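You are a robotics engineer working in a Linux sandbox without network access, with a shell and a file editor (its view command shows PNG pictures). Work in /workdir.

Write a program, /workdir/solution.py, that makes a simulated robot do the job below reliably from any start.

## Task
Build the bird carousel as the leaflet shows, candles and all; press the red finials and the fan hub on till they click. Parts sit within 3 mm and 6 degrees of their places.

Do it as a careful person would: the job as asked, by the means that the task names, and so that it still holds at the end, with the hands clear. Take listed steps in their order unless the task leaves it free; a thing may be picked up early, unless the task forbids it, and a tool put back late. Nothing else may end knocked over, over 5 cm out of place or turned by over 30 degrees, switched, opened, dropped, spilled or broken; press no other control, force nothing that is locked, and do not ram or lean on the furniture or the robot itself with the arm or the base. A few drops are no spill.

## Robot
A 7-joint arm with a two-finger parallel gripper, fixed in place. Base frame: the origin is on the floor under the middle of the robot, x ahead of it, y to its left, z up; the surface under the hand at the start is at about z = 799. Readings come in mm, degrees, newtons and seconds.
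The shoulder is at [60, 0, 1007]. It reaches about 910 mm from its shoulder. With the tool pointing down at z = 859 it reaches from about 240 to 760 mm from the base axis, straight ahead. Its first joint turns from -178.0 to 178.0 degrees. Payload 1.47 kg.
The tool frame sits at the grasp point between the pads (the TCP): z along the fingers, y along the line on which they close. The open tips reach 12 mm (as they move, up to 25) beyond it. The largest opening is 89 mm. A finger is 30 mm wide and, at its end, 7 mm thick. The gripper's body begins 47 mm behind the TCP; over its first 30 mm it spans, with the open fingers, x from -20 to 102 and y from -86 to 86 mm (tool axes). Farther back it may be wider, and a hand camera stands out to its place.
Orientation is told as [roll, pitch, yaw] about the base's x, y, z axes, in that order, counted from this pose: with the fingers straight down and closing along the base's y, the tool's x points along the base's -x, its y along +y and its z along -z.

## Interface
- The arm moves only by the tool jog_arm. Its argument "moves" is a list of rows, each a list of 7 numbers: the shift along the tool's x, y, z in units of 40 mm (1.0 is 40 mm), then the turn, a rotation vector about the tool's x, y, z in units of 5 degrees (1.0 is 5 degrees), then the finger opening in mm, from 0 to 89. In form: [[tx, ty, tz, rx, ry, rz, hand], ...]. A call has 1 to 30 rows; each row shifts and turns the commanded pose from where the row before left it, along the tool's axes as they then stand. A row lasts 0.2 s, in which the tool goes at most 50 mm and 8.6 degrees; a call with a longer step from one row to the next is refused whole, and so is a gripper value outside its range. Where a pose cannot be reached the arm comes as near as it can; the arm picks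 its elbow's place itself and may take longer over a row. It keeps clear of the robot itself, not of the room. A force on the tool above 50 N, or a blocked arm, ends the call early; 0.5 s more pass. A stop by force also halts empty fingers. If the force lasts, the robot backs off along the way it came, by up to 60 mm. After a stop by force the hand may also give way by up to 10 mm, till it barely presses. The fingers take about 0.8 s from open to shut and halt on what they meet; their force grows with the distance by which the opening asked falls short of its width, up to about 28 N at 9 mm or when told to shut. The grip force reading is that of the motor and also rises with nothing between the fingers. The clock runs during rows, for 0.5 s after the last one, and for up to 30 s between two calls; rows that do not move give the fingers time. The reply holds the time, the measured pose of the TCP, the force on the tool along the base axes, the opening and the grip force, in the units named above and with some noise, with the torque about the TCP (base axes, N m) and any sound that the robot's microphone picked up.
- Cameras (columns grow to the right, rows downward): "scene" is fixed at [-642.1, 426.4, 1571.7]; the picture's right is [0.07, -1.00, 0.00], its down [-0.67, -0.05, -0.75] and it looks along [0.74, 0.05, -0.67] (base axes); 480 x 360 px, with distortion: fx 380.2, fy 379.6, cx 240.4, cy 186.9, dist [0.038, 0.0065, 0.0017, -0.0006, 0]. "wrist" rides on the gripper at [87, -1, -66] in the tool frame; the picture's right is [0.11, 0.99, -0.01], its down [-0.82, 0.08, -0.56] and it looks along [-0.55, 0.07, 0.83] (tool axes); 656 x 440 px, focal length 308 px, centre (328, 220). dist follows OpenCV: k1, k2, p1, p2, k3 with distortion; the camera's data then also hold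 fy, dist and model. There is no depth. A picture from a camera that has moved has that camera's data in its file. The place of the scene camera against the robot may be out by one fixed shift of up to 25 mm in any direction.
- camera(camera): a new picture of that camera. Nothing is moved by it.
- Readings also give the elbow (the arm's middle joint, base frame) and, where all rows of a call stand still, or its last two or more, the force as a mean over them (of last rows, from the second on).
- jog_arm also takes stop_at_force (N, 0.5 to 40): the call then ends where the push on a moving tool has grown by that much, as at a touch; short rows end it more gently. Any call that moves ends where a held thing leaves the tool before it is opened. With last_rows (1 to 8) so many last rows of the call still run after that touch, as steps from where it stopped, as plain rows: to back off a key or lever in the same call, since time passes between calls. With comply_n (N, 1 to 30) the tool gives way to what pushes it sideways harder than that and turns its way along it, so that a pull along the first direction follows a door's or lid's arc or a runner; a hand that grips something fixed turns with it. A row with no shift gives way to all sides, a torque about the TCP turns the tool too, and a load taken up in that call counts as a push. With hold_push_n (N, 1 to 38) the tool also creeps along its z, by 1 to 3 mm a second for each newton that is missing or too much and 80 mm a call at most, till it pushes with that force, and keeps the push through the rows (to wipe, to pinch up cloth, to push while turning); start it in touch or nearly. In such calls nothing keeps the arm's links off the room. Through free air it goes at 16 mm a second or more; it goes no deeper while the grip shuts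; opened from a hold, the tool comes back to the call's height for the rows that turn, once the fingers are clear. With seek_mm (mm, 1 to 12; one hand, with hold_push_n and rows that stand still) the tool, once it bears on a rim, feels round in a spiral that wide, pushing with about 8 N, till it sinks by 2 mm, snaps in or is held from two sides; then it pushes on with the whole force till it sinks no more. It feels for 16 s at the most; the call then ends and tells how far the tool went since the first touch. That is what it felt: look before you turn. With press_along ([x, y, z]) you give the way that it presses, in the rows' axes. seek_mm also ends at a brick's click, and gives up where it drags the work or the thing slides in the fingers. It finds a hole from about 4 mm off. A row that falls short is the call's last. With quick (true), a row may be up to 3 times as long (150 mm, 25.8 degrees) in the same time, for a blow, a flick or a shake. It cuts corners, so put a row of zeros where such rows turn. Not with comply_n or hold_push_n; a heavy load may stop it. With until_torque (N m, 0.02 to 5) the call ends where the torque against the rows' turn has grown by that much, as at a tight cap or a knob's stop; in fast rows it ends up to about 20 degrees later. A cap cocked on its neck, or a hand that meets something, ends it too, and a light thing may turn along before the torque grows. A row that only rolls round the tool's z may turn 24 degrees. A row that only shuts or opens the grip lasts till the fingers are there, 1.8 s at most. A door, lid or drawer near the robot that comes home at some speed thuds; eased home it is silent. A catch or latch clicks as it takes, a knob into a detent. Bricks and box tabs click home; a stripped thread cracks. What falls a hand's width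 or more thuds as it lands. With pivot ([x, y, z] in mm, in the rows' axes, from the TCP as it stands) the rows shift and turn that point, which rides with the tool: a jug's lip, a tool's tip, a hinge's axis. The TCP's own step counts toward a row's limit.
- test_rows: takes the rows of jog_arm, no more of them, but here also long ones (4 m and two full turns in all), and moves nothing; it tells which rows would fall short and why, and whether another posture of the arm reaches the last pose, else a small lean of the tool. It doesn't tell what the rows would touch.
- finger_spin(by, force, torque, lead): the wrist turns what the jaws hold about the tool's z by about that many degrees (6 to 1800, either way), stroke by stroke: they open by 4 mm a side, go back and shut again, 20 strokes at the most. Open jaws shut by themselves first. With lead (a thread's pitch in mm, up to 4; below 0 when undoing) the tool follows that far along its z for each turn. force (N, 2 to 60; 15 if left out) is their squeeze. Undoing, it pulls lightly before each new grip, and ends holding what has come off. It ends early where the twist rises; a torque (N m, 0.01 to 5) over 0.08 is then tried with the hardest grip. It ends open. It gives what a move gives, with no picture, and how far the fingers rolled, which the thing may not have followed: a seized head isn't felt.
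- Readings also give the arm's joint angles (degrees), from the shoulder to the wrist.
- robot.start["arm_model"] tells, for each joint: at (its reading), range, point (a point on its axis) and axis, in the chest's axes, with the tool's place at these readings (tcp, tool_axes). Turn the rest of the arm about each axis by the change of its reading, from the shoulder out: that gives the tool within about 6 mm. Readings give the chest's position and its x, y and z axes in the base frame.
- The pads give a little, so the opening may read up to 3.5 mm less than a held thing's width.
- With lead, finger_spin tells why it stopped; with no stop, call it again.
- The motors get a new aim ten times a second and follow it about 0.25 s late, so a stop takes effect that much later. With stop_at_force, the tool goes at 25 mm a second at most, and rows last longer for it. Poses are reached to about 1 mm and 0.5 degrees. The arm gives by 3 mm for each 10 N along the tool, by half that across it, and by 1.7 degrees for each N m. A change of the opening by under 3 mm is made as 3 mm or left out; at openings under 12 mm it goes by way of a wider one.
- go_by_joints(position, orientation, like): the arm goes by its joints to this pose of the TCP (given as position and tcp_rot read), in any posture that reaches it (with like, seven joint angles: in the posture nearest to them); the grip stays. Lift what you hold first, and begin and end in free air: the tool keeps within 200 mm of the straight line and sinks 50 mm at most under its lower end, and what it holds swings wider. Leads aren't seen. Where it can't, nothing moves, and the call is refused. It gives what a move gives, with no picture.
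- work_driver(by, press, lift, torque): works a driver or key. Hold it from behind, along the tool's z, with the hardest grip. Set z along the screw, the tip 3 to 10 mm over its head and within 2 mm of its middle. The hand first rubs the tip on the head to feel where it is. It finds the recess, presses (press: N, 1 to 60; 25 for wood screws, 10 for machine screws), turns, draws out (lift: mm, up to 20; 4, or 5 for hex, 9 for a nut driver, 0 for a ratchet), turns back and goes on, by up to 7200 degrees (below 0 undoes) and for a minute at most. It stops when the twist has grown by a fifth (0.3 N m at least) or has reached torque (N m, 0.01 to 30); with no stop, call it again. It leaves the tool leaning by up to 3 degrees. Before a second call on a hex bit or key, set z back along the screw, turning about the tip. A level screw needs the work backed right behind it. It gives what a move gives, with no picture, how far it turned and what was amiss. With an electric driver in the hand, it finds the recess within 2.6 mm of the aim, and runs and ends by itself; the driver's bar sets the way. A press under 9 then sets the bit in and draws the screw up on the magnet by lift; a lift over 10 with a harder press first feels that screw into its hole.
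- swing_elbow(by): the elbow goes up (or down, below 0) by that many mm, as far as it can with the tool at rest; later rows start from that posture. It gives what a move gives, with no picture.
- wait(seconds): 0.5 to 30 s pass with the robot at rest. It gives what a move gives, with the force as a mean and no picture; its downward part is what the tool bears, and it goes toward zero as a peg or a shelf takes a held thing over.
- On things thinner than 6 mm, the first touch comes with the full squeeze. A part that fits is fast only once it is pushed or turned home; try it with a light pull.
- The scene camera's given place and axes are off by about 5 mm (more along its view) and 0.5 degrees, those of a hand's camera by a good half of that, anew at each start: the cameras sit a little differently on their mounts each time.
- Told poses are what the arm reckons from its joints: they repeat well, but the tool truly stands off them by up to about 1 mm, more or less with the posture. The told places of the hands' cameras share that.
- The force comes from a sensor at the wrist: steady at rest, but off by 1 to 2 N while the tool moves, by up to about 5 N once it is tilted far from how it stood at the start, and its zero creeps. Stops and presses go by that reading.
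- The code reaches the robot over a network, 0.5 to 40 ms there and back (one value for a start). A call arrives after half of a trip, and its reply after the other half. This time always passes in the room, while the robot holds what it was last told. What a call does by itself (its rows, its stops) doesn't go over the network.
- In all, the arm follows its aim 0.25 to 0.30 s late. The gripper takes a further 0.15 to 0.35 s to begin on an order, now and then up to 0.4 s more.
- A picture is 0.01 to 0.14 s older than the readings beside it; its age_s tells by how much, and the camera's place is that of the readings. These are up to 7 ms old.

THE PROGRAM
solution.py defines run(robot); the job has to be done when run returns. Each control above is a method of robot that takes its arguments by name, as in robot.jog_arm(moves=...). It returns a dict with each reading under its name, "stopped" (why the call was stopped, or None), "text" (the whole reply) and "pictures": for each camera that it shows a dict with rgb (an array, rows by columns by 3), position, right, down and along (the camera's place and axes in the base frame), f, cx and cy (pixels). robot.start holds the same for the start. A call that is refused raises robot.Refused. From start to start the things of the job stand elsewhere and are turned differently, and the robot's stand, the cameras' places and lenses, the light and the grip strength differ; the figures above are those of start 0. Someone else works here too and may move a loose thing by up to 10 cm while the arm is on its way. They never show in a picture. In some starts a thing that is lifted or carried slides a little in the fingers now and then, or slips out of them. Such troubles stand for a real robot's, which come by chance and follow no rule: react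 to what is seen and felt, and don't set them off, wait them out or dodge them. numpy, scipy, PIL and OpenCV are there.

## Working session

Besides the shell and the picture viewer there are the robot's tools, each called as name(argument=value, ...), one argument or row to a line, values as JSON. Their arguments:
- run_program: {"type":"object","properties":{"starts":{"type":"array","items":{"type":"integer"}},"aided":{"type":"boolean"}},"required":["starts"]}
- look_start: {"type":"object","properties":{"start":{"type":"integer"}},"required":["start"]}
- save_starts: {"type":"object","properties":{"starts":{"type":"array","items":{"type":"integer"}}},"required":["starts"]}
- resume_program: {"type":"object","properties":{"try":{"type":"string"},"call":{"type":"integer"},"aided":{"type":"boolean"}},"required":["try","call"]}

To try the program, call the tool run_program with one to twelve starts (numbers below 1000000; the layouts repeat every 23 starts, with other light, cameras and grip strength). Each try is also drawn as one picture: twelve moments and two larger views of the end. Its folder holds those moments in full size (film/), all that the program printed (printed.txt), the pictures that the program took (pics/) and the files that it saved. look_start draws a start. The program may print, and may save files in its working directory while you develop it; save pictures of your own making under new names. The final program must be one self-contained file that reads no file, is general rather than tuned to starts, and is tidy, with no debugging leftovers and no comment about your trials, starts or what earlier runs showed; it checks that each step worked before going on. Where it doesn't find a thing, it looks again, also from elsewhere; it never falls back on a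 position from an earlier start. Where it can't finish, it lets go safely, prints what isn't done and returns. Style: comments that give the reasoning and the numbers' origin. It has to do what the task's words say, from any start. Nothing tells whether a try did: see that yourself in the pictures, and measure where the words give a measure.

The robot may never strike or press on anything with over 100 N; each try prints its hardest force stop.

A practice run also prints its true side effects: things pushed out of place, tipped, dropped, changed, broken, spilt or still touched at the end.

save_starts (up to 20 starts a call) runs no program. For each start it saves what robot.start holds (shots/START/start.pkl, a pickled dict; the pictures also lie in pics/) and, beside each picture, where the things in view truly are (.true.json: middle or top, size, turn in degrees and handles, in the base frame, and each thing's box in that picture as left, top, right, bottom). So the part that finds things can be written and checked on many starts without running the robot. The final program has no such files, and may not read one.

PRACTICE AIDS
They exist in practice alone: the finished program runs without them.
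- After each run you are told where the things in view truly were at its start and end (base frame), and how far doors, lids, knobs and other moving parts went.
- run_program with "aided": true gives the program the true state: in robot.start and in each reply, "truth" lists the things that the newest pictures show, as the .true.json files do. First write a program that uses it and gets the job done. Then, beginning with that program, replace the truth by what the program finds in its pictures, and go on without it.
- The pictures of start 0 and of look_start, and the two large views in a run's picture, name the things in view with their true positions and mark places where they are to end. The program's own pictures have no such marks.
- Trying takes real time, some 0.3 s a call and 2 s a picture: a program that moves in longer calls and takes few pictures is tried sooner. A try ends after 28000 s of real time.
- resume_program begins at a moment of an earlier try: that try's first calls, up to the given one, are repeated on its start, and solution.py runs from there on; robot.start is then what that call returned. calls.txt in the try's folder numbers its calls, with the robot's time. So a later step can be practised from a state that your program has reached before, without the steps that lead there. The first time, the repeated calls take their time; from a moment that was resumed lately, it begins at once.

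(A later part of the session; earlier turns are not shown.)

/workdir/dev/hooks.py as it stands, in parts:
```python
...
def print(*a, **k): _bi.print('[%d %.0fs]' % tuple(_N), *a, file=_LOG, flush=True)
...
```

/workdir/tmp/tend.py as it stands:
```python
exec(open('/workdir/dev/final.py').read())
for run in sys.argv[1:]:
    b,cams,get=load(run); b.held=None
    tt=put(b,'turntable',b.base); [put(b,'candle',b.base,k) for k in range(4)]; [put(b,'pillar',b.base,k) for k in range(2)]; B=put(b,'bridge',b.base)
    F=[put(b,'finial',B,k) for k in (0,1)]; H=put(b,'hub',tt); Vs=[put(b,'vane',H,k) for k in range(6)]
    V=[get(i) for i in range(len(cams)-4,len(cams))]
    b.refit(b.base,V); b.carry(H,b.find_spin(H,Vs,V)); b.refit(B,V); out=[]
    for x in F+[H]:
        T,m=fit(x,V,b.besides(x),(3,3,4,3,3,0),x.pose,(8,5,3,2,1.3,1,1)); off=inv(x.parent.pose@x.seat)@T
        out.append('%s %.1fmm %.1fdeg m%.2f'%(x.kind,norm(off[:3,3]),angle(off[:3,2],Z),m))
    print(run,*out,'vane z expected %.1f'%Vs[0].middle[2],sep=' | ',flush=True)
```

run_program(
  starts=[1030,1031,1032,1033,1034,1035],
)

```text
start 1030: the program ran to its end; ended at 1699 s after 1092 calls; force stops 0; side effects: none; picture: runs/063_start1030/film.png
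truly, at the start (base frame, mm): carousel turntable middle [634.0, 277.0, 877.0], turned -47.0 degrees; little blue bird middle [603.0, -16.0, 819.0], turned 111.0 degrees; little blue bird middle [511.0, 5.0, 819.0], turned 162.0 degrees; turned pillar middle [575.0, 209.0, 870.0], turned -173.0 degrees; turned pillar middle [599.0, 165.0, 870.0], turned 7.0 degrees; bridge bar middle [716.0, 57.0, 805.0], turned 51.0 degrees; fan vane middle [66.0, 539.0, 821.0], turned 126.0 degrees; fan vane middle [125.0, 583.0, 821.0], turned 126.0 degrees; fan vane middle [206.0, 629.0, 821.0], turned -171.0 degrees; fan vane middle [135.0, 445.0, 821.0], turned -54.0 degrees; fan vane middle [194.0, 489.0, 821.0], turned -54.0 degrees; fan vane middle [324.0, 534.0, 806.0], turned -151.0 degrees; little red candle middle [532.0, 185.0, 833.0], turned 158.0 degrees; little red candle middle [555.0, 142.0, 833.0], turned 11.0 degrees; little red candle middle [578.0, 98.0, 833.0], turned -63.0 degrees; little red candle middle [622.0, 121.0, 833.0], turned 92.0 degrees
truly, at the end (base frame, mm): carousel turntable middle [334.0, 386.0, 897.0], turned 113.0 degrees; little blue bird middle [362.0, 399.0, 864.0], turned 110.0 degrees; little blue bird middle [307.0, 375.0, 864.0], turned -67.0 degrees; turned pillar middle [310.0, 448.0, 884.0], turned -166.0 degrees; turned pillar middle [359.0, 326.0, 884.0], turned 102.0 degrees; bridge bar middle [335.0, 387.0, 935.0], turned 112.0 degrees; fan vane middle [368.0, 429.0, 981.0], turned 51.0 degrees; fan vane middle [314.0, 437.0, 981.0], turned 111.0 degrees; fan vane middle [300.0, 344.0, 981.0], turned -129.0 degrees; fan vane middle [354.0, 335.0, 981.0], turned -69.0 degrees; fan vane middle [280.0, 394.0, 981.0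], turned 171.0 degrees; fan vane middle [388.0, 378.0, 981.0], turned -9.0 degrees; little red candle middle [303.0, 327.0, 848.0], turned -118.0 degrees; little red candle middle [270.0, 408.0, 848.0], turned -70.0 degrees; little red candle middle [366.0, 447.0, 849.0], turned 110.0 degrees; little red candle middle [399.0, 366.0, 848.0], turned 116.0 degrees
Looking again: a finial is not where it was.
The carousel is built.

start 1031: the program ran to its end; ended at 1436 s after 921 calls; force stops 0; side effects: none; picture: runs/063_start1031/film.png
truly, at the start (base frame, mm): carousel turntable middle [474.0, 241.0, 870.0], turned 114.0 degrees; little blue bird middle [720.0, 124.0, 813.0], turned 174.0 degrees; little blue bird middle [508.0, 351.0, 813.0], turned -104.0 degrees; turned pillar middle [543.0, 197.0, 859.0], turned -154.0 degrees; turned pillar middle [573.0, 164.0, 859.0], turned -60.0 degrees; bridge bar middle [478.0, 67.0, 801.0], turned -41.0 degrees; fan vane middle [183.0, 307.0, 801.0], turned 104.0 degrees; fan vane middle [143.0, 541.0, 815.0], turned 148.0 degrees; fan vane middle [178.0, 598.0, 815.0], turned 148.0 degrees; fan vane middle [101.0, 406.0, 801.0], turned 116.0 degrees; fan vane middle [233.0, 486.0, 815.0], turned -32.0 degrees; fan vane middle [394.0, 445.0, 801.0], turned -67.0 degrees; little red candle middle [510.0, 167.0, 826.0], turned -100.0 degrees; little red candle middle [540.0, 134.0, 826.0], turned 82.0 degrees; little red candle middle [570.0, 101.0, 826.0], turned -20.0 degrees; little red candle middle [603.0, 131.0, 826.0], turned 59.0 degrees
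truly, at the end (base frame, mm): carousel turntable middle [321.0, 278.0, 883.0], turned -96.0 degrees; little blue bird middle [348.0, 275.0, 854.0], turned 82.0 degrees; little blue bird middle [294.0, 281.0, 854.0], turned -96.0 degrees; turned pillar middle [326.0, 337.0, 872.0], turned 17.0 degrees; turned pillar middle [315.0, 219.0, 872.0], turned -86.0 degrees; bridge bar middle [321.0, 278.0, 918.0], turned -96.0 degrees; fan vane middle [281.0, 307.0, 960.0], turned 144.0 degrees; fan vane middle [276.0, 258.0, 960.0], turned -156.0 degrees; fan vane middle [326.0, 327.0, 960.0], turned 84.0 degrees; fan vane middle [361.0, 249.0, 960.0], turned -36.0 degrees; fan vane middle [366.0, 298.0, 960.0], turned 24.0 degrees; fan vane middle [316.0, 229.0, 960.0], turned -96.0 degrees; little red candle middle [364.0, 234.0, 839.0], turned 9.0 degrees; little red candle middle [270.0, 243.0, 839.0], turned 49.0 degrees; little red candle middle [278.0, 322.0, 839.0], turned -123.0 degrees; little red candle middle [371.0, 313.0, 839.0], turned 133.0 degrees
Looking again: the fingers did not close on a finial as they should.
Looking again: a finial is not where it was.
The carousel is built.

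start 1032: the program ran to its end; ended at 1191 s after 777 calls; force stops 0; side effects: none; picture: runs/063_start1032/film.png
truly, at the start (base frame, mm): carousel turntable middle [525.0, 112.0, 872.0], turned -18.0 degrees; little blue bird middle [591.0, -100.0, 811.0], turned 131.0 degrees; little blue bird middle [480.0, 293.0, 811.0], turned 165.0 degrees; turned pillar middle [600.0, 67.0, 860.0], turned -151.0 degrees; turned pillar middle [632.0, 33.0, 860.0], turned -133.0 degrees; bridge bar middle [446.0, 37.0, 798.0], turned 114.0 degrees; fan vane middle [151.0, 372.0, 813.0], turned 138.0 degrees; fan vane middle [199.0, 425.0, 813.0], turned 138.0 degrees; fan vane middle [279.0, 506.0, 799.0], turned -41.0 degrees; fan vane middle [214.0, 305.0, 814.0], turned 0.0 degrees; fan vane middle [281.0, 350.0, 813.0], turned -42.0 degrees; fan vane middle [329.0, 402.0, 813.0], turned -42.0 degrees; little red candle middle [565.0, 35.0, 825.0], turned 109.0 degrees; little red candle middle [598.0, 1.0, 825.0], turned 127.0 degrees; little red candle middle [630.0, -34.0, 825.0], turned -60.0 degrees; little red candle middle [664.0, -1.0, 825.0], turned 161.0 degrees
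truly, at the end (base frame, mm): carousel turntable middle [378.0, 234.0, 885.0], turned 128.0 degrees; little blue bird middle [355.0, 217.0, 854.0], turned -50.0 degrees; little blue bird middle [400.0, 252.0, 854.0], turned 128.0 degrees; turned pillar middle [417.0, 186.0, 874.0], turned -53.0 degrees; turned pillar middle [338.0, 283.0, 874.0], turned 90.0 degrees; bridge bar middle [378.0, 234.0, 922.0], turned -51.0 degrees; fan vane middle [358.0, 186.0, 966.0], turned -112.0 degrees; fan vane middle [326.0, 227.0, 966.0], turned -172.0 degrees; fan vane middle [410.0, 193.0, 966.0], turned -52.0 degrees; fan vane middle [346.0, 276.0, 966.0], turned 128.0 degrees; fan vane middle [397.0, 283.0, 966.0], turned 68.0 degrees; fan vane middle [429.0, 242.0, 966.0], turned 8.0 degrees; little red candle middle [313.0, 236.0, 839.0], turned 48.0 degrees; little red candle middle [365.0, 171.0, 839.0], turned -177.0 degrees; little red candle middle [443.0, 233.0, 839.0], turned 26.0 degrees; little red candle middle [390.0, 298.0, 839.0], turned -91.0 degrees
The carousel is built.

start 1033: the program ran to its end; ended at 1420 s after 917 calls; force stops 0; side effects: none; picture: runs/063_start1033/film.png
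truly, at the start (base frame, mm): carousel turntable middle [343.0, 320.0, 873.0], turned -84.0 degrees; little blue bird middle [73.0, 346.0, 815.0], turned 129.0 degrees; little blue bird middle [385.0, 128.0, 815.0], turned -172.0 degrees; turned pillar middle [420.0, 283.0, 862.0], turned 14.0 degrees; turned pillar middle [454.0, 253.0, 862.0], turned -163.0 degrees; bridge bar middle [517.0, 62.0, 801.0], turned -32.0 degrees; fan vane middle [147.0, 505.0, 802.0], turned -147.0 degrees; fan vane middle [-44.0, 577.0, 816.0], turned 134.0 degrees; fan vane middle [5.0, 625.0, 816.0], turned 134.0 degrees; fan vane middle [-97.0, 522.0, 816.0], turned -125.0 degrees; fan vane middle [32.0, 499.0, 816.0], turned -46.0 degrees; fan vane middle [270.0, 491.0, 802.0], turned 106.0 degrees; little red candle middle [389.0, 249.0, 828.0], turned -158.0 degrees; little red candle middle [424.0, 218.0, 828.0], turned -39.0 degrees; little red candle middle [458.0, 188.0, 828.0], turned 14.0 degrees; little red candle middle [489.0, 222.0, 828.0], turned -78.0 degrees
truly, at the end (base frame, mm): carousel turntable middle [202.0, 386.0, 887.0], turned -20.0 degrees; little blue bird middle [211.0, 413.0, 856.0], turned 159.0 degrees; little blue bird middle [193.0, 360.0, 856.0], turned -23.0 degrees; turned pillar middle [259.0, 362.0, 875.0], turned -79.0 degrees; turned pillar middle [146.0, 411.0, 875.0], turned -71.0 degrees; bridge bar middle [202.0, 386.0, 922.0], turned -23.0 degrees; fan vane middle [194.0, 437.0, 966.0], turned 99.0 degrees; fan vane middle [209.0, 336.0, 966.0], turned -81.0 degrees; fan vane middle [154.0, 405.0, 966.0], turned 159.0 degrees; fan vane middle [241.0, 419.0, 966.0], turned 39.0 degrees; fan vane middle [250.0, 368.0, 966.0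], turned -21.0 degrees; fan vane middle [162.0, 354.0, 966.0], turned -141.0 degrees; little red candle middle [259.0, 415.0, 841.0], turned -13.0 degrees; little red candle middle [184.0, 448.0, 841.0], turned -154.0 degrees; little red candle middle [145.0, 358.0, 842.0], turned -68.0 degrees; little red candle middle [220.0, 326.0, 841.0], turned -132.0 degrees
Looking again: a vane did not find its hole.
The carousel is built.

start 1034: the program ran to its end; ended at 1490 s after 894 calls; force stops 0; side effects: none; picture: runs/063_start1034/film.png
truly, at the start (base frame, mm): carousel turntable middle [437.0, -20.0, 876.0], turned 126.0 degrees; little blue bird middle [573.0, 38.0, 824.0], turned 97.0 degrees; little blue bird middle [554.0, -67.0, 824.0], turned 119.0 degrees; turned pillar middle [511.0, 170.0, 870.0], turned -136.0 degrees; turned pillar middle [538.0, 134.0, 870.0], turned -128.0 degrees; bridge bar middle [318.0, 72.0, 811.0], turned -21.0 degrees; fan vane middle [50.0, 421.0, 826.0], turned 131.0 degrees; fan vane middle [100.0, 465.0, 826.0], turned 131.0 degrees; fan vane middle [150.0, 509.0, 826.0], turned 131.0 degrees; fan vane middle [120.0, 342.0, 826.0], turned -49.0 degrees; fan vane middle [170.0, 386.0, 826.0], turned -49.0 degrees; fan vane middle [220.0, 430.0, 826.0], turned -49.0 degrees; little red candle middle [476.0, 143.0, 837.0], turned -70.0 degrees; little red candle middle [502.0, 107.0, 837.0], turned 138.0 degrees; little red candle middle [529.0, 71.0, 837.0], turned 77.0 degrees; little red candle middle [565.0, 98.0, 837.0], turned 90.0 degrees
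truly, at the end (base frame, mm): carousel turntable middle [294.0, 291.0, 894.0], turned -78.0 degrees; little blue bird middle [320.0, 297.0, 864.0], turned 101.0 degrees; little blue bird middle [268.0, 285.0, 864.0], turned -78.0 degrees; turned pillar middle [282.0, 349.0, 883.0], turned 180.0 degrees; turned pillar middle [306.0, 233.0, 883.0], turned 142.0 degrees; bridge bar middle [295.0, 291.0, 928.0], turned -78.0 degrees; fan vane middle [247.0, 307.0, 970.0], turned 161.0 degrees; fan vane middle [341.0, 275.0, 970.0], turned -19.0 degrees; fan vane middle [331.0, 323.0, 970.0], turned 41.0 degrees; fan vane middle [257.0, 259.0, 970.0], turned -139.0 degrees; fan vane middle [303.0, 243.0, 970.0], turned -79.0 degrees; fan vane middle [285.0, 339.0, 970.0], turned 101.0 degrees; little red candle middle [240.0, 320.0, 851.0], turned -145.0 degrees; little red candle middle [332.0, 339.0, 850.0], turned -15.0 degrees; little red candle middle [257.0, 243.0, 850.0], turned 29.0 degrees; red finial middle [282.0, 349.0, 944.0], turned 145.0 degrees
The carousel is built.

start 1035: the program ran to its end; ended at 1349 s after 864 calls; force stops 0; side effects: none; picture: runs/063_start1035/film.png
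truly, at the start (base frame, mm): carousel turntable middle [662.0, 262.0, 869.0], turned 67.0 degrees; little blue bird middle [595.0, 49.0, 817.0], turned 48.0 degrees; little blue bird middle [497.0, -47.0, 817.0], turned -32.0 degrees; turned pillar middle [495.0, 187.0, 863.0], turned -178.0 degrees; turned pillar middle [525.0, 154.0, 863.0], turned -35.0 degrees; bridge bar middle [371.0, 41.0, 804.0], turned -43.0 degrees; fan vane middle [22.0, 454.0, 819.0], turned 138.0 degrees; fan vane middle [67.0, 504.0, 819.0], turned 138.0 degrees; fan vane middle [112.0, 554.0, 819.0], turned 138.0 degrees; fan vane middle [77.0, 362.0, 814.0], turned 0.0 degrees; fan vane middle [146.0, 434.0, 819.0], turned -42.0 degrees; fan vane middle [223.0, 432.0, 805.0], turned 61.0 degrees; little red candle middle [462.0, 158.0, 830.0], turned -119.0 degrees; little red candle middle [492.0, 124.0, 830.0], turned 21.0 degrees; little red candle middle [521.0, 91.0, 830.0], turned 58.0 degrees; little red candle middle [555.0, 120.0, 830.0], turned 87.0 degrees
truly, at the end (base frame, mm): carousel turntable middle [257.0, 277.0, 887.0], turned 161.0 degrees; little blue bird middle [248.0, 251.0, 857.0], turned -20.0 degrees; little blue bird middle [265.0, 302.0, 857.0], turned 161.0 degrees; turned pillar middle [314.0, 259.0, 876.0], turned -16.0 degrees; turned pillar middle [200.0, 295.0, 876.0], turned 143.0 degrees; bridge bar middle [257.0, 277.0, 922.0], turned -18.0 degrees; fan vane middle [266.0, 228.0, 964.0], turned -79.0 degrees; fan vane middle [294.0, 309.0, 964.0], turned 41.0 degrees; fan vane middle [210.0, 293.0, 964.0], turned 161.0 degrees; fan vane middle [219.0, 244.0, 964.0], turned -139.0 degrees; fan vane middle [303.0, 261.0, 964.0], turned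 -19.0 degrees; fan vane middle [247.0, 325.0, 964.0], turned 101.0 degrees; little red candle middle [233.0, 334.0, 843.0], turned 118.0 degrees; little red candle middle [309.0, 310.0, 843.0], turned -172.0 degrees; little red candle middle [280.0, 220.0, 843.0], turned 90.0 degrees; little red candle middle [205.0, 244.0, 843.0], turned -111.0 degrees
Looking again: the fingers did not close on a hub as they should.
Looking again: a hub is not where it was.
The carousel is built.
```

```bash
cd /workdir && python tmp/tend.py runs/063_start103[0-5] 2>&1 | tail -30; cat dev/mont.py | head -30; ls runs/063_start1030/film | tail -4
```

```text
Traceback (most recent call last):
  File "/workdir/tmp/tend.py", line 3, in <module>
    b,cams,get=load(run); b.held=None
               ~~~~^^^^^
  File "<string>", line 4, in load
FileNotFoundError: [Errno 2] No such file or directory: '/workdir/runs/runs/063_start1030/calls.txt'
import sys,cv2,numpy as np,argparse
ap=argparse.ArgumentParser(); ap.add_argument('files',nargs='+'); ap.add_argument('-c',type=int,default=2); ap.add_argument('-s',type=float,default=1); ap.add_argument('-o',default='tmp/m.png'); ap.add_argument('-r',action='store_true'); ap.add_argument('--crop',default=None)
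a=ap.parse_args()
ims=[]
for f in a.files:
    im=cv2.imread(f)
    if a.crop:
        x0,y0,x1,y1=map(int,a.crop.split(',')); im=im[y0:y1,x0:x1]
    if a.r: im=im[::-1,::-1]
    im=cv2.resize(np.ascontiguousarray(im),None,fx=a.s,fy=a.s,interpolation=cv2.INTER_CUBIC if a.s>1 else cv2.INTER_AREA)
    t=f.replace('runs/','').replace('/pics','').replace('.png','')
    cv2.putText(im,t,(3,12),0,0.4,(0,0,0),3); cv2.putText(im,t,(3,12),0,0.4,(255,255,255),1)
    ims.append(im)
H=max(i.shape[0] for i in ims);W=max(i.shape[1] for i in ims)
ims=[np.pad(i,((0,H-i.shape[0]),(0,W-i.shape[1]),(0,0))) for i in ims]
while len(ims)%a.c: ims.append(ims[0]*0)
cv2.imwrite(a.o,np.vstack([np.hstack(ims[i:i+a.c]) for i in range(0,len(ims),a.c)]))
08_1058s.png
09_1244s.png
10_1456s.png
11_1699s.png
```

```bash
cd /workdir && python tmp/tend.py $(cd runs; ls -d 063_start103[0-5]) 2>&1 | tail -30; python - <<'E'
import glob,cv2
for f in sorted(glob.glob('runs/063_start103*/film.png')): print(f,cv2.imread(f).shape)
E
```

```text
063_start1030 | finial 0.8mm 0.3deg m0.73 | finial 0.9mm 0.4deg m0.67 | hub 1.3mm 0.9deg m0.77 | vane z expected 981.5
063_start1031 | finial 0.6mm 0.6deg m0.81 | finial 0.8mm 1.0deg m0.69 | hub 1.2mm 0.4deg m0.71 | vane z expected 960.2
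063_start1032 | finial 0.6mm 0.6deg m0.73 | finial 0.5mm 0.5deg m0.75 | hub 0.8mm 0.2deg m0.75 | vane z expected 967.0
063_start1033 | finial 0.7mm 0.8deg m0.72 | finial 0.4mm 1.1deg m0.71 | hub 0.8mm 0.5deg m0.73 | vane z expected 967.0
063_start1034 | finial 0.6mm 1.0deg m0.73 | finial 0.7mm 0.3deg m0.73 | hub 1.0mm 0.9deg m0.75 | vane z expected 970.4
063_start1035 | finial 0.8mm 0.9deg m0.64 | finial 0.9mm 0.5deg m0.70 | hub 0.8mm 0.2deg m0.72 | vane z expected 963.9
runs/063_start1030/film.png (1000, 1280, 3)
runs/063_start1031/film.png (1000, 1280, 3)
runs/063_start1032/film.png (1000, 1280, 3)
runs/063_start1033/film.png (1000, 1280, 3)
runs/063_start1034/film.png (1000, 1280, 3)
runs/063_start1035/film.png (1000, 1280, 3)
```

```bash
cd /workdir && python dev/mont.py runs/063_start103[0-5]/film.png --crop 0,520,1280,1000 -c 2 -s 0.7
```

```text
(no output)
```

View /workdir/tmp/m.png

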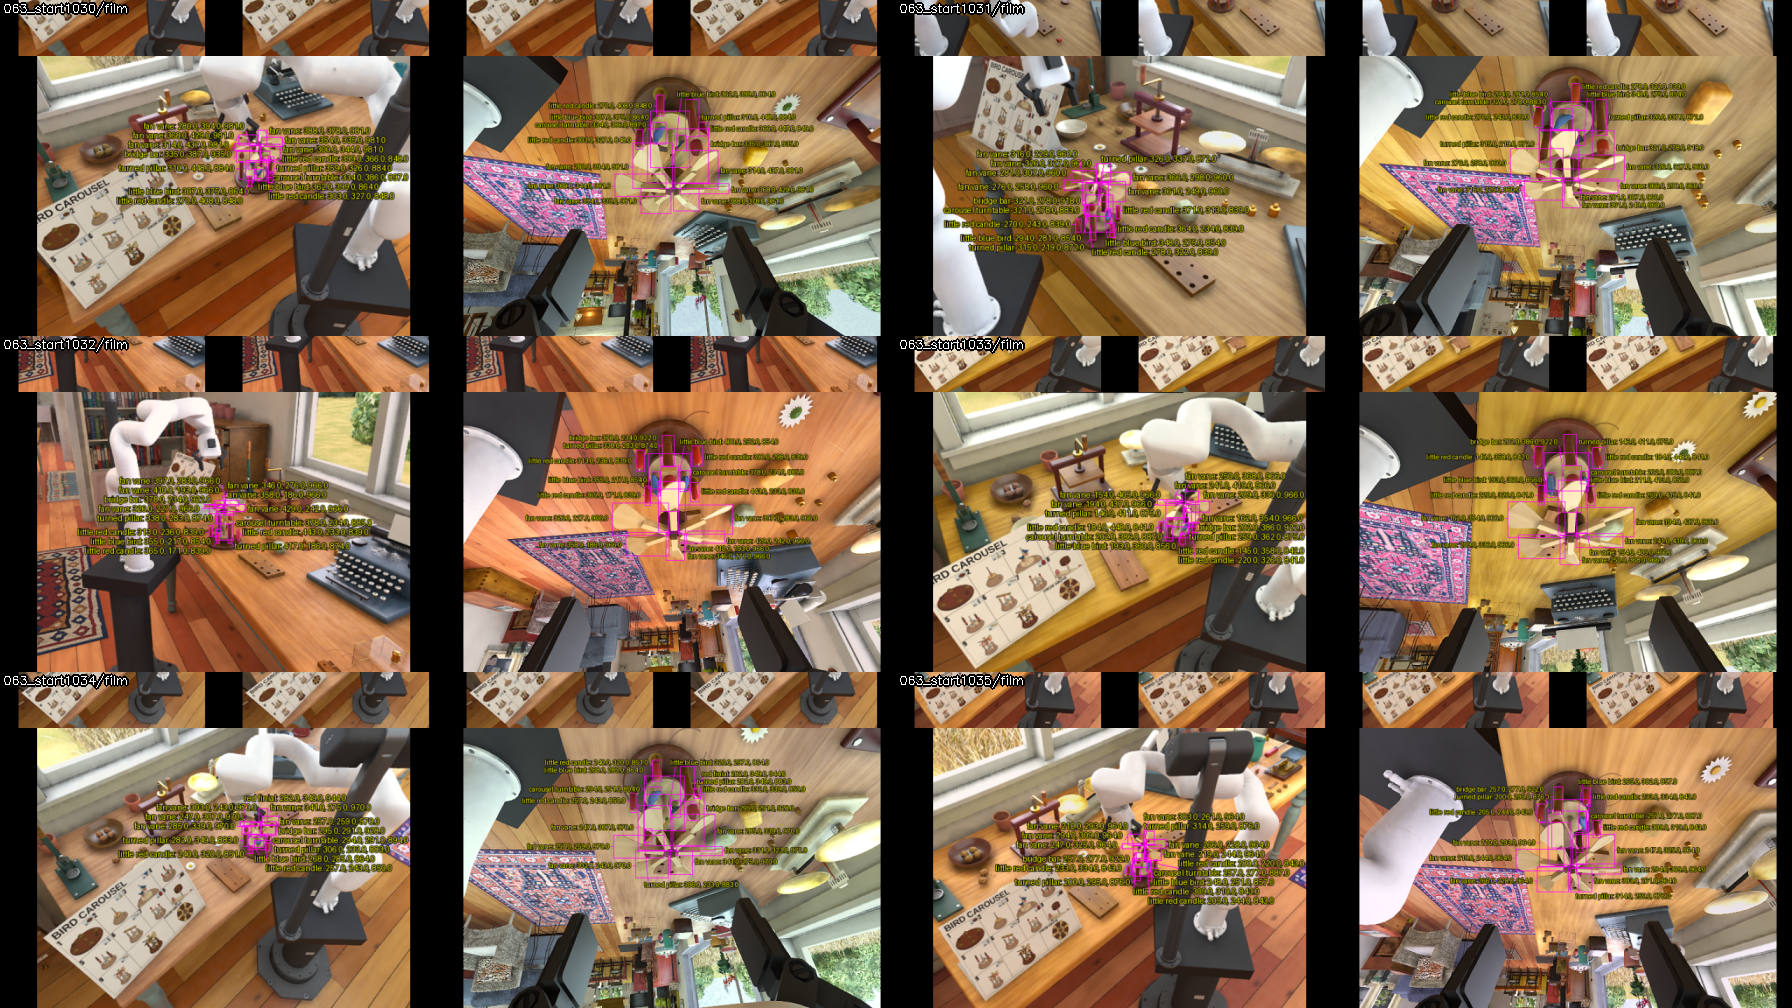

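```bash
cd /workdir && python dev/mont.py $(ls runs/063_start1034/pics/*wrist.png | tail -4) -r --crop 150,0,520,330 -c 4 -s 1.2; for s in 1030 1031 1033 1035; do echo == $s; grep -n -i "thud\|left the\|slid\|stopped" runs/063_start$s/calls.txt | cut -c1-160 | head -5; done; head -c 600 runs/063_start1031/calls.txt
```

```text
== 1030
== 1031
== 1033
== 1035
1 0.0 s camera
2 1.0 s jog_arm
3 4.9 s go_by_joints
4 5.7 s jog_arm
5 6.7 s jog_arm
6 7.7 s jog_arm
7 7.7 s camera
8 9.6 s jog_arm
9 9.6 s camera
10 11.4 s jog_arm
11 11.5 s camera
12 13.3 s jog_arm
13 13.3 s camera
14 15.1 s jog_arm
15 16.1 s jog_arm
16 16.2 s camera
17 18.0 s jog_arm
18 18.0 s camera
19 20.0 s jog_arm
20 20.0 s camera
21 21.8 s jog_arm
22 22.8 s jog_arm
23 22.8 s camera
24 24.6 s jog_arm
25 24.7 s camera
26 26.5 s jog_arm
27 27.5 s jog_arm
28 27.5 s camera
29 29.3 s jog_arm
30 29.4 s camera
31 31.0 s jog_arm
32 31.0 s camera
33 44.7 s go_by_joints
34 45.5 s jog_arm
35 47.9 s
```

View /workdir/tmp/m.png

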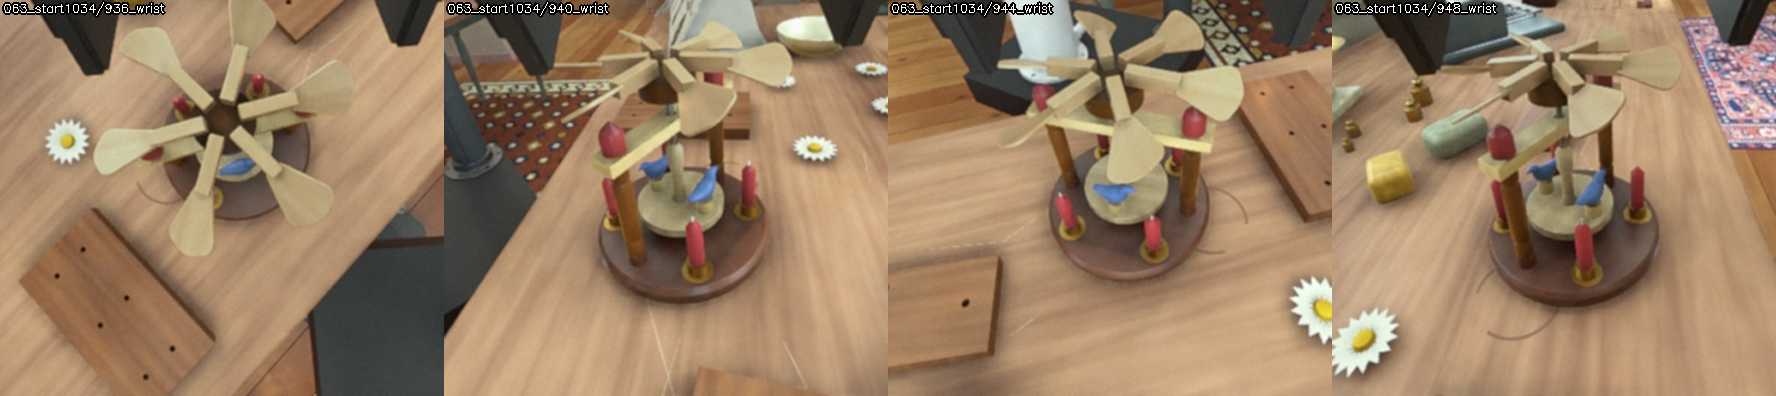

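run_program(
  starts=[1036,1037,1038,1039,1040,1041],
)

```text
start 1036: the program ran to its end; ended at 1200 s after 774 calls; force stops 0; side effects: none; picture: runs/064_start1036/film.png
truly, at the start (base frame, mm): carousel turntable middle [671.0, 99.0, 889.0], turned 132.0 degrees; little blue bird middle [293.0, 238.0, 828.0], turned 157.0 degrees; little blue bird middle [620.0, 288.0, 828.0], turned 114.0 degrees; turned pillar middle [548.0, 263.0, 881.0], turned -9.0 degrees; turned pillar middle [589.0, 230.0, 881.0], turned 151.0 degrees; bridge bar middle [438.0, 103.0, 813.0], turned -43.0 degrees; fan vane middle [30.0, 494.0, 814.0], turned 96.0 degrees; fan vane middle [120.0, 564.0, 830.0], turned 149.0 degrees; fan vane middle [160.0, 631.0, 830.0], turned 149.0 degrees; fan vane middle [403.0, 482.0, 819.0], turned 121.0 degrees; fan vane middle [226.0, 502.0, 830.0], turned -31.0 degrees; fan vane middle [265.0, 569.0, 830.0], turned -31.0 degrees; little red candle middle [516.0, 223.0, 843.0], turned 126.0 degrees; little red candle middle [556.0, 190.0, 843.0], turned 75.0 degrees; little red candle middle [596.0, 157.0, 843.0], turned 47.0 degrees; little red candle middle [629.0, 197.0, 843.0], turned 16.0 degrees
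truly, at the end (base frame, mm): carousel turntable middle [329.0, 369.0, 909.0], turned -46.0 degrees; little blue bird middle [351.0, 390.0, 875.0], turned 133.0 degrees; little blue bird middle [306.0, 346.0, 875.0], turned -47.0 degrees; turned pillar middle [377.0, 320.0, 896.0], turned -154.0 degrees; turned pillar middle [279.0, 418.0, 896.0], turned -100.0 degrees; bridge bar middle [328.0, 369.0, 949.0], turned -44.0 degrees; fan vane middle [368.0, 327.0, 998.0], turned -46.0 degrees; fan vane middle [384.0, 382.0, 998.0], turned 14.0 degrees; fan vane middle [345.0, 424.0, 998.0], turned 74.0 degrees; fan vane middle [312.0, 314.0, 998.0], turned -106.0 degrees; fan vane middle [289.0, 410.0, 998.0], turned 134.0 degrees; fan vane middle [273.0, 355.0, 998.0], turned -166.0 degrees; little red candle middle [400.0, 376.0, 858.0], turned -130.0 degrees; little red candle middle [257.0, 362.0, 858.0], turned 41.0 degrees; little red candle middle [334.0, 440.0, 858.0], turned -133.0 degrees; little red candle middle [323.0, 298.0, 858.0], turned -58.0 degrees
The carousel is built.

start 1037: the program ran to its end; ended at 1529 s after 923 calls; force stops 0; side effects: none; picture: runs/064_start1037/film.png
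truly, at the start (base frame, mm): carousel turntable middle [433.0, 293.0, 878.0], turned 84.0 degrees; little blue bird middle [535.0, -19.0, 819.0], turned 148.0 degrees; little blue bird middle [708.0, 286.0, 819.0], turned 33.0 degrees; turned pillar middle [512.0, 259.0, 866.0], turned -30.0 degrees; turned pillar middle [548.0, 230.0, 866.0], turned 67.0 degrees; bridge bar middle [362.0, 197.0, 805.0], turned -76.0 degrees; fan vane middle [24.0, 579.0, 810.0], turned -137.0 degrees; fan vane middle [129.0, 599.0, 820.0], turned 107.0 degrees; fan vane middle [196.0, 619.0, 820.0], turned 107.0 degrees; fan vane middle [93.0, 473.0, 820.0], turned -73.0 degrees; fan vane middle [160.0, 493.0, 820.0], turned -73.0 degrees; fan vane middle [227.0, 513.0, 820.0], turned -73.0 degrees; little red candle middle [482.0, 223.0, 832.0], turned -173.0 degrees; little red candle middle [518.0, 194.0, 832.0], turned -99.0 degrees; little red candle middle [555.0, 165.0, 832.0], turned 167.0 degrees; little red candle middle [584.0, 201.0, 832.0], turned 60.0 degrees
truly, at the end (base frame, mm): carousel turntable middle [335.0, 407.0, 891.0], turned -5.0 degrees; little blue bird middle [337.0, 434.0, 860.0], turned 177.0 degrees; little blue bird middle [332.0, 379.0, 860.0], turned -5.0 degrees; turned pillar middle [397.0, 405.0, 880.0], turned 175.0 degrees; turned pillar middle [273.0, 408.0, 880.0], turned 102.0 degrees; bridge bar middle [335.0, 406.0, 927.0], turned 179.0 degrees; fan vane middle [313.0, 453.0, 971.0], turned 115.0 degrees; fan vane middle [305.0, 364.0, 971.0], turned -125.0 degrees; fan vane middle [356.0, 360.0, 971.0], turned -65.0 degrees; fan vane middle [283.0, 411.0, 971.0], turned 175.0 degrees; fan vane middle [386.0, 402.0, 971.0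], turned -5.0 degrees; fan vane middle [365.0, 448.0, 971.0], turned 55.0 degrees; little red candle middle [295.0, 456.0, 845.0], turned 107.0 degrees; little red candle middle [377.0, 455.0, 846.0], turned 47.0 degrees; little red candle middle [375.0, 357.0, 845.0], turned 166.0 degrees; little red candle middle [293.0, 359.0, 846.0], turned -56.0 degrees
Looking again: the fingers did not close on a hub as they should.
Looking again: a hub is not where it was.
The carousel is built.

start 1038: the program ran to its end; ended at 1531 s after 964 calls; force stops 0; side effects: none; picture: runs/064_start1038/film.png
truly, at the start (base frame, mm): carousel turntable middle [521.0, 258.0, 894.0], turned 28.0 degrees; little blue bird middle [391.0, 440.0, 828.0], turned 158.0 degrees; little blue bird middle [582.0, -1.0, 828.0], turned -20.0 degrees; turned pillar middle [601.0, 207.0, 881.0], turned 98.0 degrees; turned pillar middle [636.0, 169.0, 881.0], turned -34.0 degrees; bridge bar middle [424.0, 148.0, 813.0], turned -92.0 degrees; fan vane middle [229.0, 264.0, 814.0], turned -64.0 degrees; fan vane middle [140.0, 536.0, 830.0], turned 130.0 degrees; fan vane middle [200.0, 585.0, 830.0], turned 130.0 degrees; fan vane middle [158.0, 392.0, 830.0], turned -50.0 degrees; fan vane middle [218.0, 441.0, 830.0], turned -51.0 degrees; fan vane middle [278.0, 491.0, 830.0], turned -50.0 degrees; little red candle middle [563.0, 173.0, 842.0], turned 108.0 degrees; little red candle middle [598.0, 134.0, 842.0], turned 40.0 degrees; little red candle middle [632.0, 96.0, 842.0], turned 134.0 degrees; little red candle middle [671.0, 131.0, 842.0], turned 18.0 degrees
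truly, at the end (base frame, mm): carousel turntable middle [342.0, 317.0, 909.0], turned 138.0 degrees; little blue bird middle [322.0, 294.0, 874.0], turned -42.0 degrees; little blue bird middle [363.0, 341.0, 874.0], turned 138.0 degrees; turned pillar middle [394.0, 272.0, 896.0], turned -170.0 degrees; turned pillar middle [290.0, 363.0, 896.0], turned -164.0 degrees; bridge bar middle [342.0, 317.0, 948.0], turned 138.0 degrees; fan vane middle [288.0, 301.0, 997.0], turned -163.0 degrees; fan vane middle [384.0, 278.0, 997.0], turned -43.0 degrees; fan vane middle [355.0, 373.0, 997.0], turned 77.0 degrees; fan vane middle [329.0, 261.0, 997.0], turned -103.0 degrees; fan vane middle [397.0, 334.0, 997.0], turned 17.0 degrees; fan vane middle [301.0, 356.0, 997.0], turned 137.0 degrees; little red candle middle [413.0, 327.0, 858.0], turned -85.0 degrees; little red candle middle [340.0, 246.0, 858.0], turned 102.0 degrees; little red candle middle [345.0, 388.0, 858.0], turned -40.0 degrees; little red candle middle [272.0, 308.0, 858.0], turned -99.0 degrees
Looking again: a vane is not where it was.
Looking again: the arm fell short of a pose.
The carousel is built.

start 1039: the program ran to its end; ended at 2030 s after 1207 calls; force stops 0; side effects: none; picture: runs/064_start1039/film.png
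truly, at the start (base frame, mm): carousel turntable middle [742.0, 261.0, 890.0], turned -107.0 degrees; little blue bird middle [668.0, 39.0, 830.0], turned 119.0 degrees; little blue bird middle [588.0, 318.0, 830.0], turned 80.0 degrees; turned pillar middle [562.0, 233.0, 882.0], turned -73.0 degrees; turned pillar middle [597.0, 195.0, 882.0], turned 122.0 degrees; bridge bar middle [469.0, 131.0, 815.0], turned -76.0 degrees; fan vane middle [22.0, 423.0, 825.0], turned -22.0 degrees; fan vane middle [105.0, 530.0, 832.0], turned 127.0 degrees; fan vane middle [129.0, 594.0, 816.0], turned 15.0 degrees; fan vane middle [255.0, 591.0, 821.0], turned 125.0 degrees; fan vane middle [334.0, 477.0, 816.0], turned 126.0 degrees; fan vane middle [240.0, 479.0, 832.0], turned -53.0 degrees; little red candle middle [524.0, 198.0, 844.0], turned 122.0 degrees; little red candle middle [559.0, 160.0, 844.0], turned -94.0 degrees; little red candle middle [594.0, 122.0, 844.0], turned -72.0 degrees; little red candle middle [632.0, 157.0, 844.0], turned -90.0 degrees
truly, at the end (base frame, mm): carousel turntable middle [330.0, 342.0, 910.0], turned -51.0 degrees; little blue bird middle [305.0, 322.0, 876.0], turned -51.0 degrees; little blue bird middle [354.0, 362.0, 876.0], turned 128.0 degrees; turned pillar middle [374.0, 289.0, 897.0], turned -58.0 degrees; turned pillar middle [286.0, 394.0, 897.0], turned 113.0 degrees; bridge bar middle [329.0, 342.0, 950.0], turned 130.0 degrees; fan vane middle [273.0, 334.0, 998.0], turned -172.0 degrees; fan vane middle [351.0, 395.0, 998.0], turned 68.0 degrees; fan vane middle [295.0, 387.0, 998.0], turned 128.0 degrees; fan vane middle [309.0, 289.0, 998.0], turned -112.0 degrees; fan vane middle [386.0, 350.0, 998.0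], turned 8.0 degrees; fan vane middle [365.0, 297.0, 998.0], turned -52.0 degrees; little red candle middle [343.0, 411.0, 859.0], turned -2.0 degrees; little red candle middle [317.0, 271.0, 859.0], turned -22.0 degrees; little red candle middle [259.0, 342.0, 859.0], turned -154.0 degrees; little red candle middle [401.0, 341.0, 859.0], turned -22.0 degrees
Looking again: the fingers did not close on a finial as they should.
Looking again: a finial is not where it was.
The carousel is built.

start 1040: the program ran to its end; ended at 1877 s after 1103 calls; force stops 0; side effects: none; picture: runs/064_start1040/film.png
truly, at the start (base frame, mm): carousel turntable middle [699.0, 160.0, 877.0], turned 146.0 degrees; little blue bird middle [378.0, 539.0, 816.0], turned -150.0 degrees; little blue bird middle [671.0, 14.0, 816.0], turned 6.0 degrees; turned pillar middle [583.0, 313.0, 869.0], turned 79.0 degrees; turned pillar middle [623.0, 281.0, 869.0], turned -107.0 degrees; bridge bar middle [503.0, 214.0, 801.0], turned -30.0 degrees; fan vane middle [48.0, 503.0, 812.0], turned -25.0 degrees; fan vane middle [119.0, 595.0, 818.0], turned 138.0 degrees; fan vane middle [171.0, 653.0, 818.0], turned 138.0 degrees; fan vane middle [183.0, 427.0, 807.0], turned 58.0 degrees; fan vane middle [210.0, 513.0, 818.0], turned -42.0 degrees; fan vane middle [262.0, 571.0, 818.0], turned -42.0 degrees; little red candle middle [550.0, 272.0, 831.0], turned 110.0 degrees; little red candle middle [591.0, 240.0, 831.0], turned -108.0 degrees; little red candle middle [632.0, 208.0, 831.0], turned 97.0 degrees; little red candle middle [664.0, 249.0, 831.0], turned 58.0 degrees
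truly, at the end (base frame, mm): carousel turntable middle [348.0, 401.0, 897.0], turned -85.0 degrees; little blue bird middle [379.0, 405.0, 863.0], turned 92.0 degrees; little blue bird middle [316.0, 398.0, 863.0], turned -84.0 degrees; turned pillar middle [356.0, 332.0, 884.0], turned 67.0 degrees; turned pillar middle [341.0, 470.0, 884.0], turned -177.0 degrees; bridge bar middle [349.0, 401.0, 937.0], turned 96.0 degrees; fan vane middle [299.0, 371.0, 986.0], turned -148.0 degrees; fan vane middle [350.0, 344.0, 986.0], turned -88.0 degrees; fan vane middle [297.0, 428.0, 986.0], turned 152.0 degrees; fan vane middle [397.0, 432.0, 986.0], turned 32.0 degrees; fan vane middle [399.0, 374.0, 986.0], turned -28.0 degrees; fan vane middle [346.0, 459.0, 986.0], turned 92.0 degrees; little red candle middle [398.0, 453.0, 847.0], turned -45.0 degrees; little red candle middle [289.0, 441.0, 847.0], turned 139.0 degrees; little red candle middle [408.0, 362.0, 846.0], turned 148.0 degrees; little red candle middle [299.0, 349.0, 846.0], turned -52.0 degrees
Looking again: the held thing left the tool; the commanded pose is now the measured one.
Looking again: stopped in row 13: the held thing left the tool; the commanded pose is now the measured one.
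The carousel is built.

start 1041: the program ran to its end; ended at 1963 s after 1162 calls; force stops 0; side effects: none; picture: runs/064_start1041/film.png
truly, at the start (base frame, mm): carousel turntable middle [646.0, 202.0, 875.0], turned -6.0 degrees; little blue bird middle [336.0, 375.0, 819.0], turned -134.0 degrees; little blue bird middle [620.0, 26.0, 819.0], turned -65.0 degrees; turned pillar middle [495.0, 146.0, 868.0], turned 147.0 degrees; turned pillar middle [525.0, 108.0, 868.0], turned 132.0 degrees; bridge bar middle [363.0, 59.0, 805.0], turned -45.0 degrees; fan vane middle [-4.0, 327.0, 806.0], turned -56.0 degrees; fan vane middle [50.0, 466.0, 821.0], turned 136.0 degrees; fan vane middle [78.0, 335.0, 821.0], turned -45.0 degrees; fan vane middle [129.0, 385.0, 821.0], turned -46.0 degrees; fan vane middle [181.0, 435.0, 821.0], turned -46.0 degrees; little red candle middle [457.0, 117.0, 832.0], turned 53.0 degrees; little red candle middle [487.0, 79.0, 832.0], turned 8.0 degrees; little red candle middle [516.0, 41.0, 832.0], turned 64.0 degrees; little red candle middle [554.0, 71.0, 832.0], turned 110.0 degrees; red finial middle [496.0, -83.0, 809.0], turned -73.0 degrees
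truly, at the end (base frame, mm): carousel turntable middle [249.0, 277.0, 894.0], turned 139.0 degrees; little blue bird middle [268.0, 299.0, 862.0], turned 138.0 degrees; little blue bird middle [230.0, 255.0, 862.0], turned -41.0 degrees; turned pillar middle [299.0, 236.0, 882.0], turned 60.0 degrees; turned pillar middle [200.0, 318.0, 882.0], turned 174.0 degrees; bridge bar middle [250.0, 277.0, 931.0], turned 140.0 degrees; fan vane middle [299.0, 294.0, 976.0], turned 19.0 degrees; fan vane middle [259.0, 329.0, 976.0], turned 79.0 degrees; fan vane middle [198.0, 260.0, 976.0], turned -161.0 degrees; fan vane middle [289.0, 242.0, 976.0], turned -41.0 degrees; fan vane middle [208.0, 312.0, 976.0], turned 139.0 degrees; fan vane middle [238.0, 225.0, 976.0], turned -101.0 degrees; little red candle middle [249.0, 343.0, 847.0], turned -48.0 degrees; little red candle middle [314.0, 289.0, 846.0], turned -177.0 degrees; little red candle middle [250.0, 211.0, 847.0], turned 113.0 degrees; little red candle middle [184.0, 265.0, 847.0], turned -25.0 degrees
Looking again: stopped in row 11: the held thing left the tool; the commanded pose is now the measured one.
Looking again: the held thing left the tool; the commanded pose is now the measured one.
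The carousel is built.
```

```bash
cd /workdir; diff solution.py tmp/solution_061.py && echo same; python tmp/tend.py $(cd runs; ls -d 064_start10*) 2>&1 | tail -8; python dev/mont.py $(for s in 1036 1037 1038 1039 1040 1041; do ls -v runs/064_start$s/pics/*wrist.png | tail -2; done) -r --crop 170,0,500,300 -c 4 -s 1.2; cat dev/fpic.sh; ls runs/064_start1040; cat runs/064_start1040/printed.txt
```

```text
same
064_start1036 | finial 0.5mm 1.7deg m0.78 | finial 0.8mm 0.2deg m0.77 | hub 0.9mm 0.6deg m0.74 | vane z expected 998.9
064_start1037 | finial 0.9mm 0.3deg m0.73 | finial 0.6mm 0.6deg m0.67 | hub 1.1mm 0.7deg m0.79 | vane z expected 971.5
064_start1038 | finial 0.6mm 0.4deg m0.73 | finial 1.2mm 1.2deg m0.70 | hub 1.0mm 0.4deg m0.79 | vane z expected 997.1
064_start1039 | finial 1.0mm 0.3deg m0.81 | finial 0.5mm 0.8deg m0.74 | hub 1.1mm 0.4deg m0.82 | vane z expected 999.5
064_start1040 | finial 0.6mm 1.0deg m0.82 | finial 0.7mm 0.5deg m0.84 | hub 1.3mm 0.3deg m0.75 | vane z expected 986.7
064_start1041 | finial 0.6mm 0.0deg m0.66 | finial 0.4mm 0.6deg m0.68 | hub 1.0mm 0.3deg m0.70 | vane z expected 976.6
#!/bin/bash
# fpic.sh run call... : montage of wrist pictures at those calls.txt numbers (final-build tries)
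cd /workdir; r=$1; shift
python3 dev/mont.py $(python3 - $r "$@" <<'P'
import sys,glob
C=[int(l.split()[0]) for l in open('runs/%s/calls.txt'%sys.argv[1]) if l.split()[-1]=='camera']
F=sorted(glob.glob('runs/%s/pics/*wrist.png'%sys.argv[1]),key=lambda f:int(f.split('/')[-1].split('_')[0]))[-len(C):]
print(*[F[min(range(len(C)),key=lambda i:abs(C[i]-int(n)))] for n in sys.argv[2:]])
P
) -c ${C:-2} -r -s ${S:-1}
calls.txt
film
film.png
pics
printed.txt
solution.py
Looking again: the held thing left the tool; the commanded pose is now the measured one.
Looking again: stopped in row 13: the held thing left the tool; the commanded pose is now the measured one.
The carousel is built.
```

View /workdir/tmp/m.png

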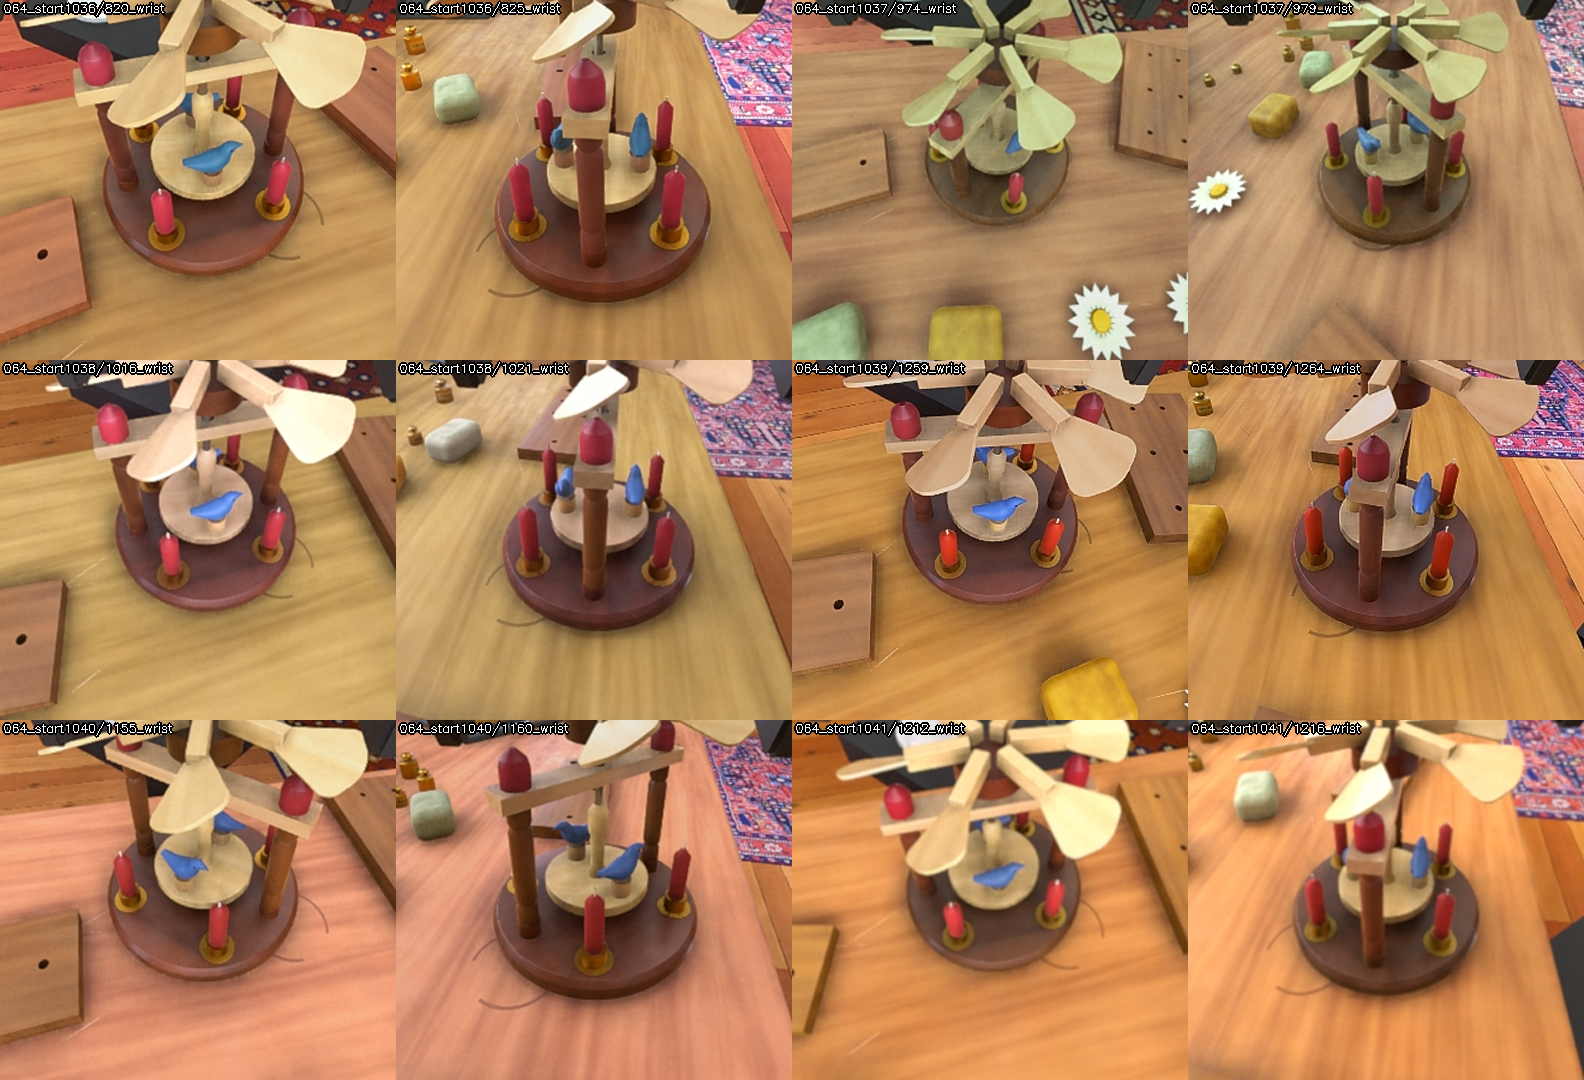

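```bash
cd /workdir && cmp solution.py runs/064_start1040/solution.py && cmp solution.py runs/063_start1030/solution.py && echo "file = tested one"; grep -n -i -E "\btrial|earlier run|\bstart [0-9]|truth|debug|open\(|imwrite|\.save\(|np\.load|pickle|sleep" solution.py | head; grep -n "print(" solution.py; grep -n -i "click" solution.py | head -20; python dev/mont.py runs/064_start104[01]/film.png --crop 0,0,1280,600 -c 1 -s 1
```

```text
file = tested one
833:        views, trials = nearest_views(atlas.views, bodies[0].middle, 4), []
836:            trials.append((-scores.max(), body.moved(shift(offsets[scores.argmax()]) @ body.pose)))
837:            if trials[0][0] > -0.35:
839:        spots.append((min(cost for cost, _ in trials), (by_cost(trials), views)))
2266:                print(f'Looking again: {trouble}.')
2282:                print(f'While clearing up: {trouble}.')
2285:        print(f'Not in place: {"; ".join(left)}.' if left else 'The carousel is built.')
4:finials and the hub (each pressed till it clicks), and six vanes.
349:        self.fast = False                   # whether it has been heard to click home
1010:        self.robot, self.opening, self.clicks = robot, WIDE_OPEN, 0
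1020:        self.clicks += heard.count('click') + heard.count('snap') - heard.count('pop')
1815:CLICKING = ('finial', 'hub')
2103:        clicks = arm.clicks
2105:        if part.kind in CLICKING:
2108:            arm.push(25, lambda: arm.clicks > clicks or self.short_of(goal) < -0.5)
2116:        part.pose, part.parent, part.seat, part.fast = goal, parent, seat, part.kind in CLICKING and arm.clicks > clicks
2127:        proud = part.kind in CLICKING and not part.fast     # it may stand high till it is pressed
2155:        if not part.fast:       # pulling at a part that has clicked would lift all that it is fixed to
2195:        """Press a part home with the shut fingertips, till it clicks; push fits take up to 35 N."""
2196:        arm, clicks = self.arm, self.arm.clicks
2199:        part.fast = arm.push(40, lambda: arm.clicks > clicks)
2206:        return PARTS[kind] - sum(body.kind == kind and body.fast == (kind in CLICKING) for body in self.built)
2216:        unpressed = [body for body in self.built if body.kind in CLICKING and not body.fast]
```

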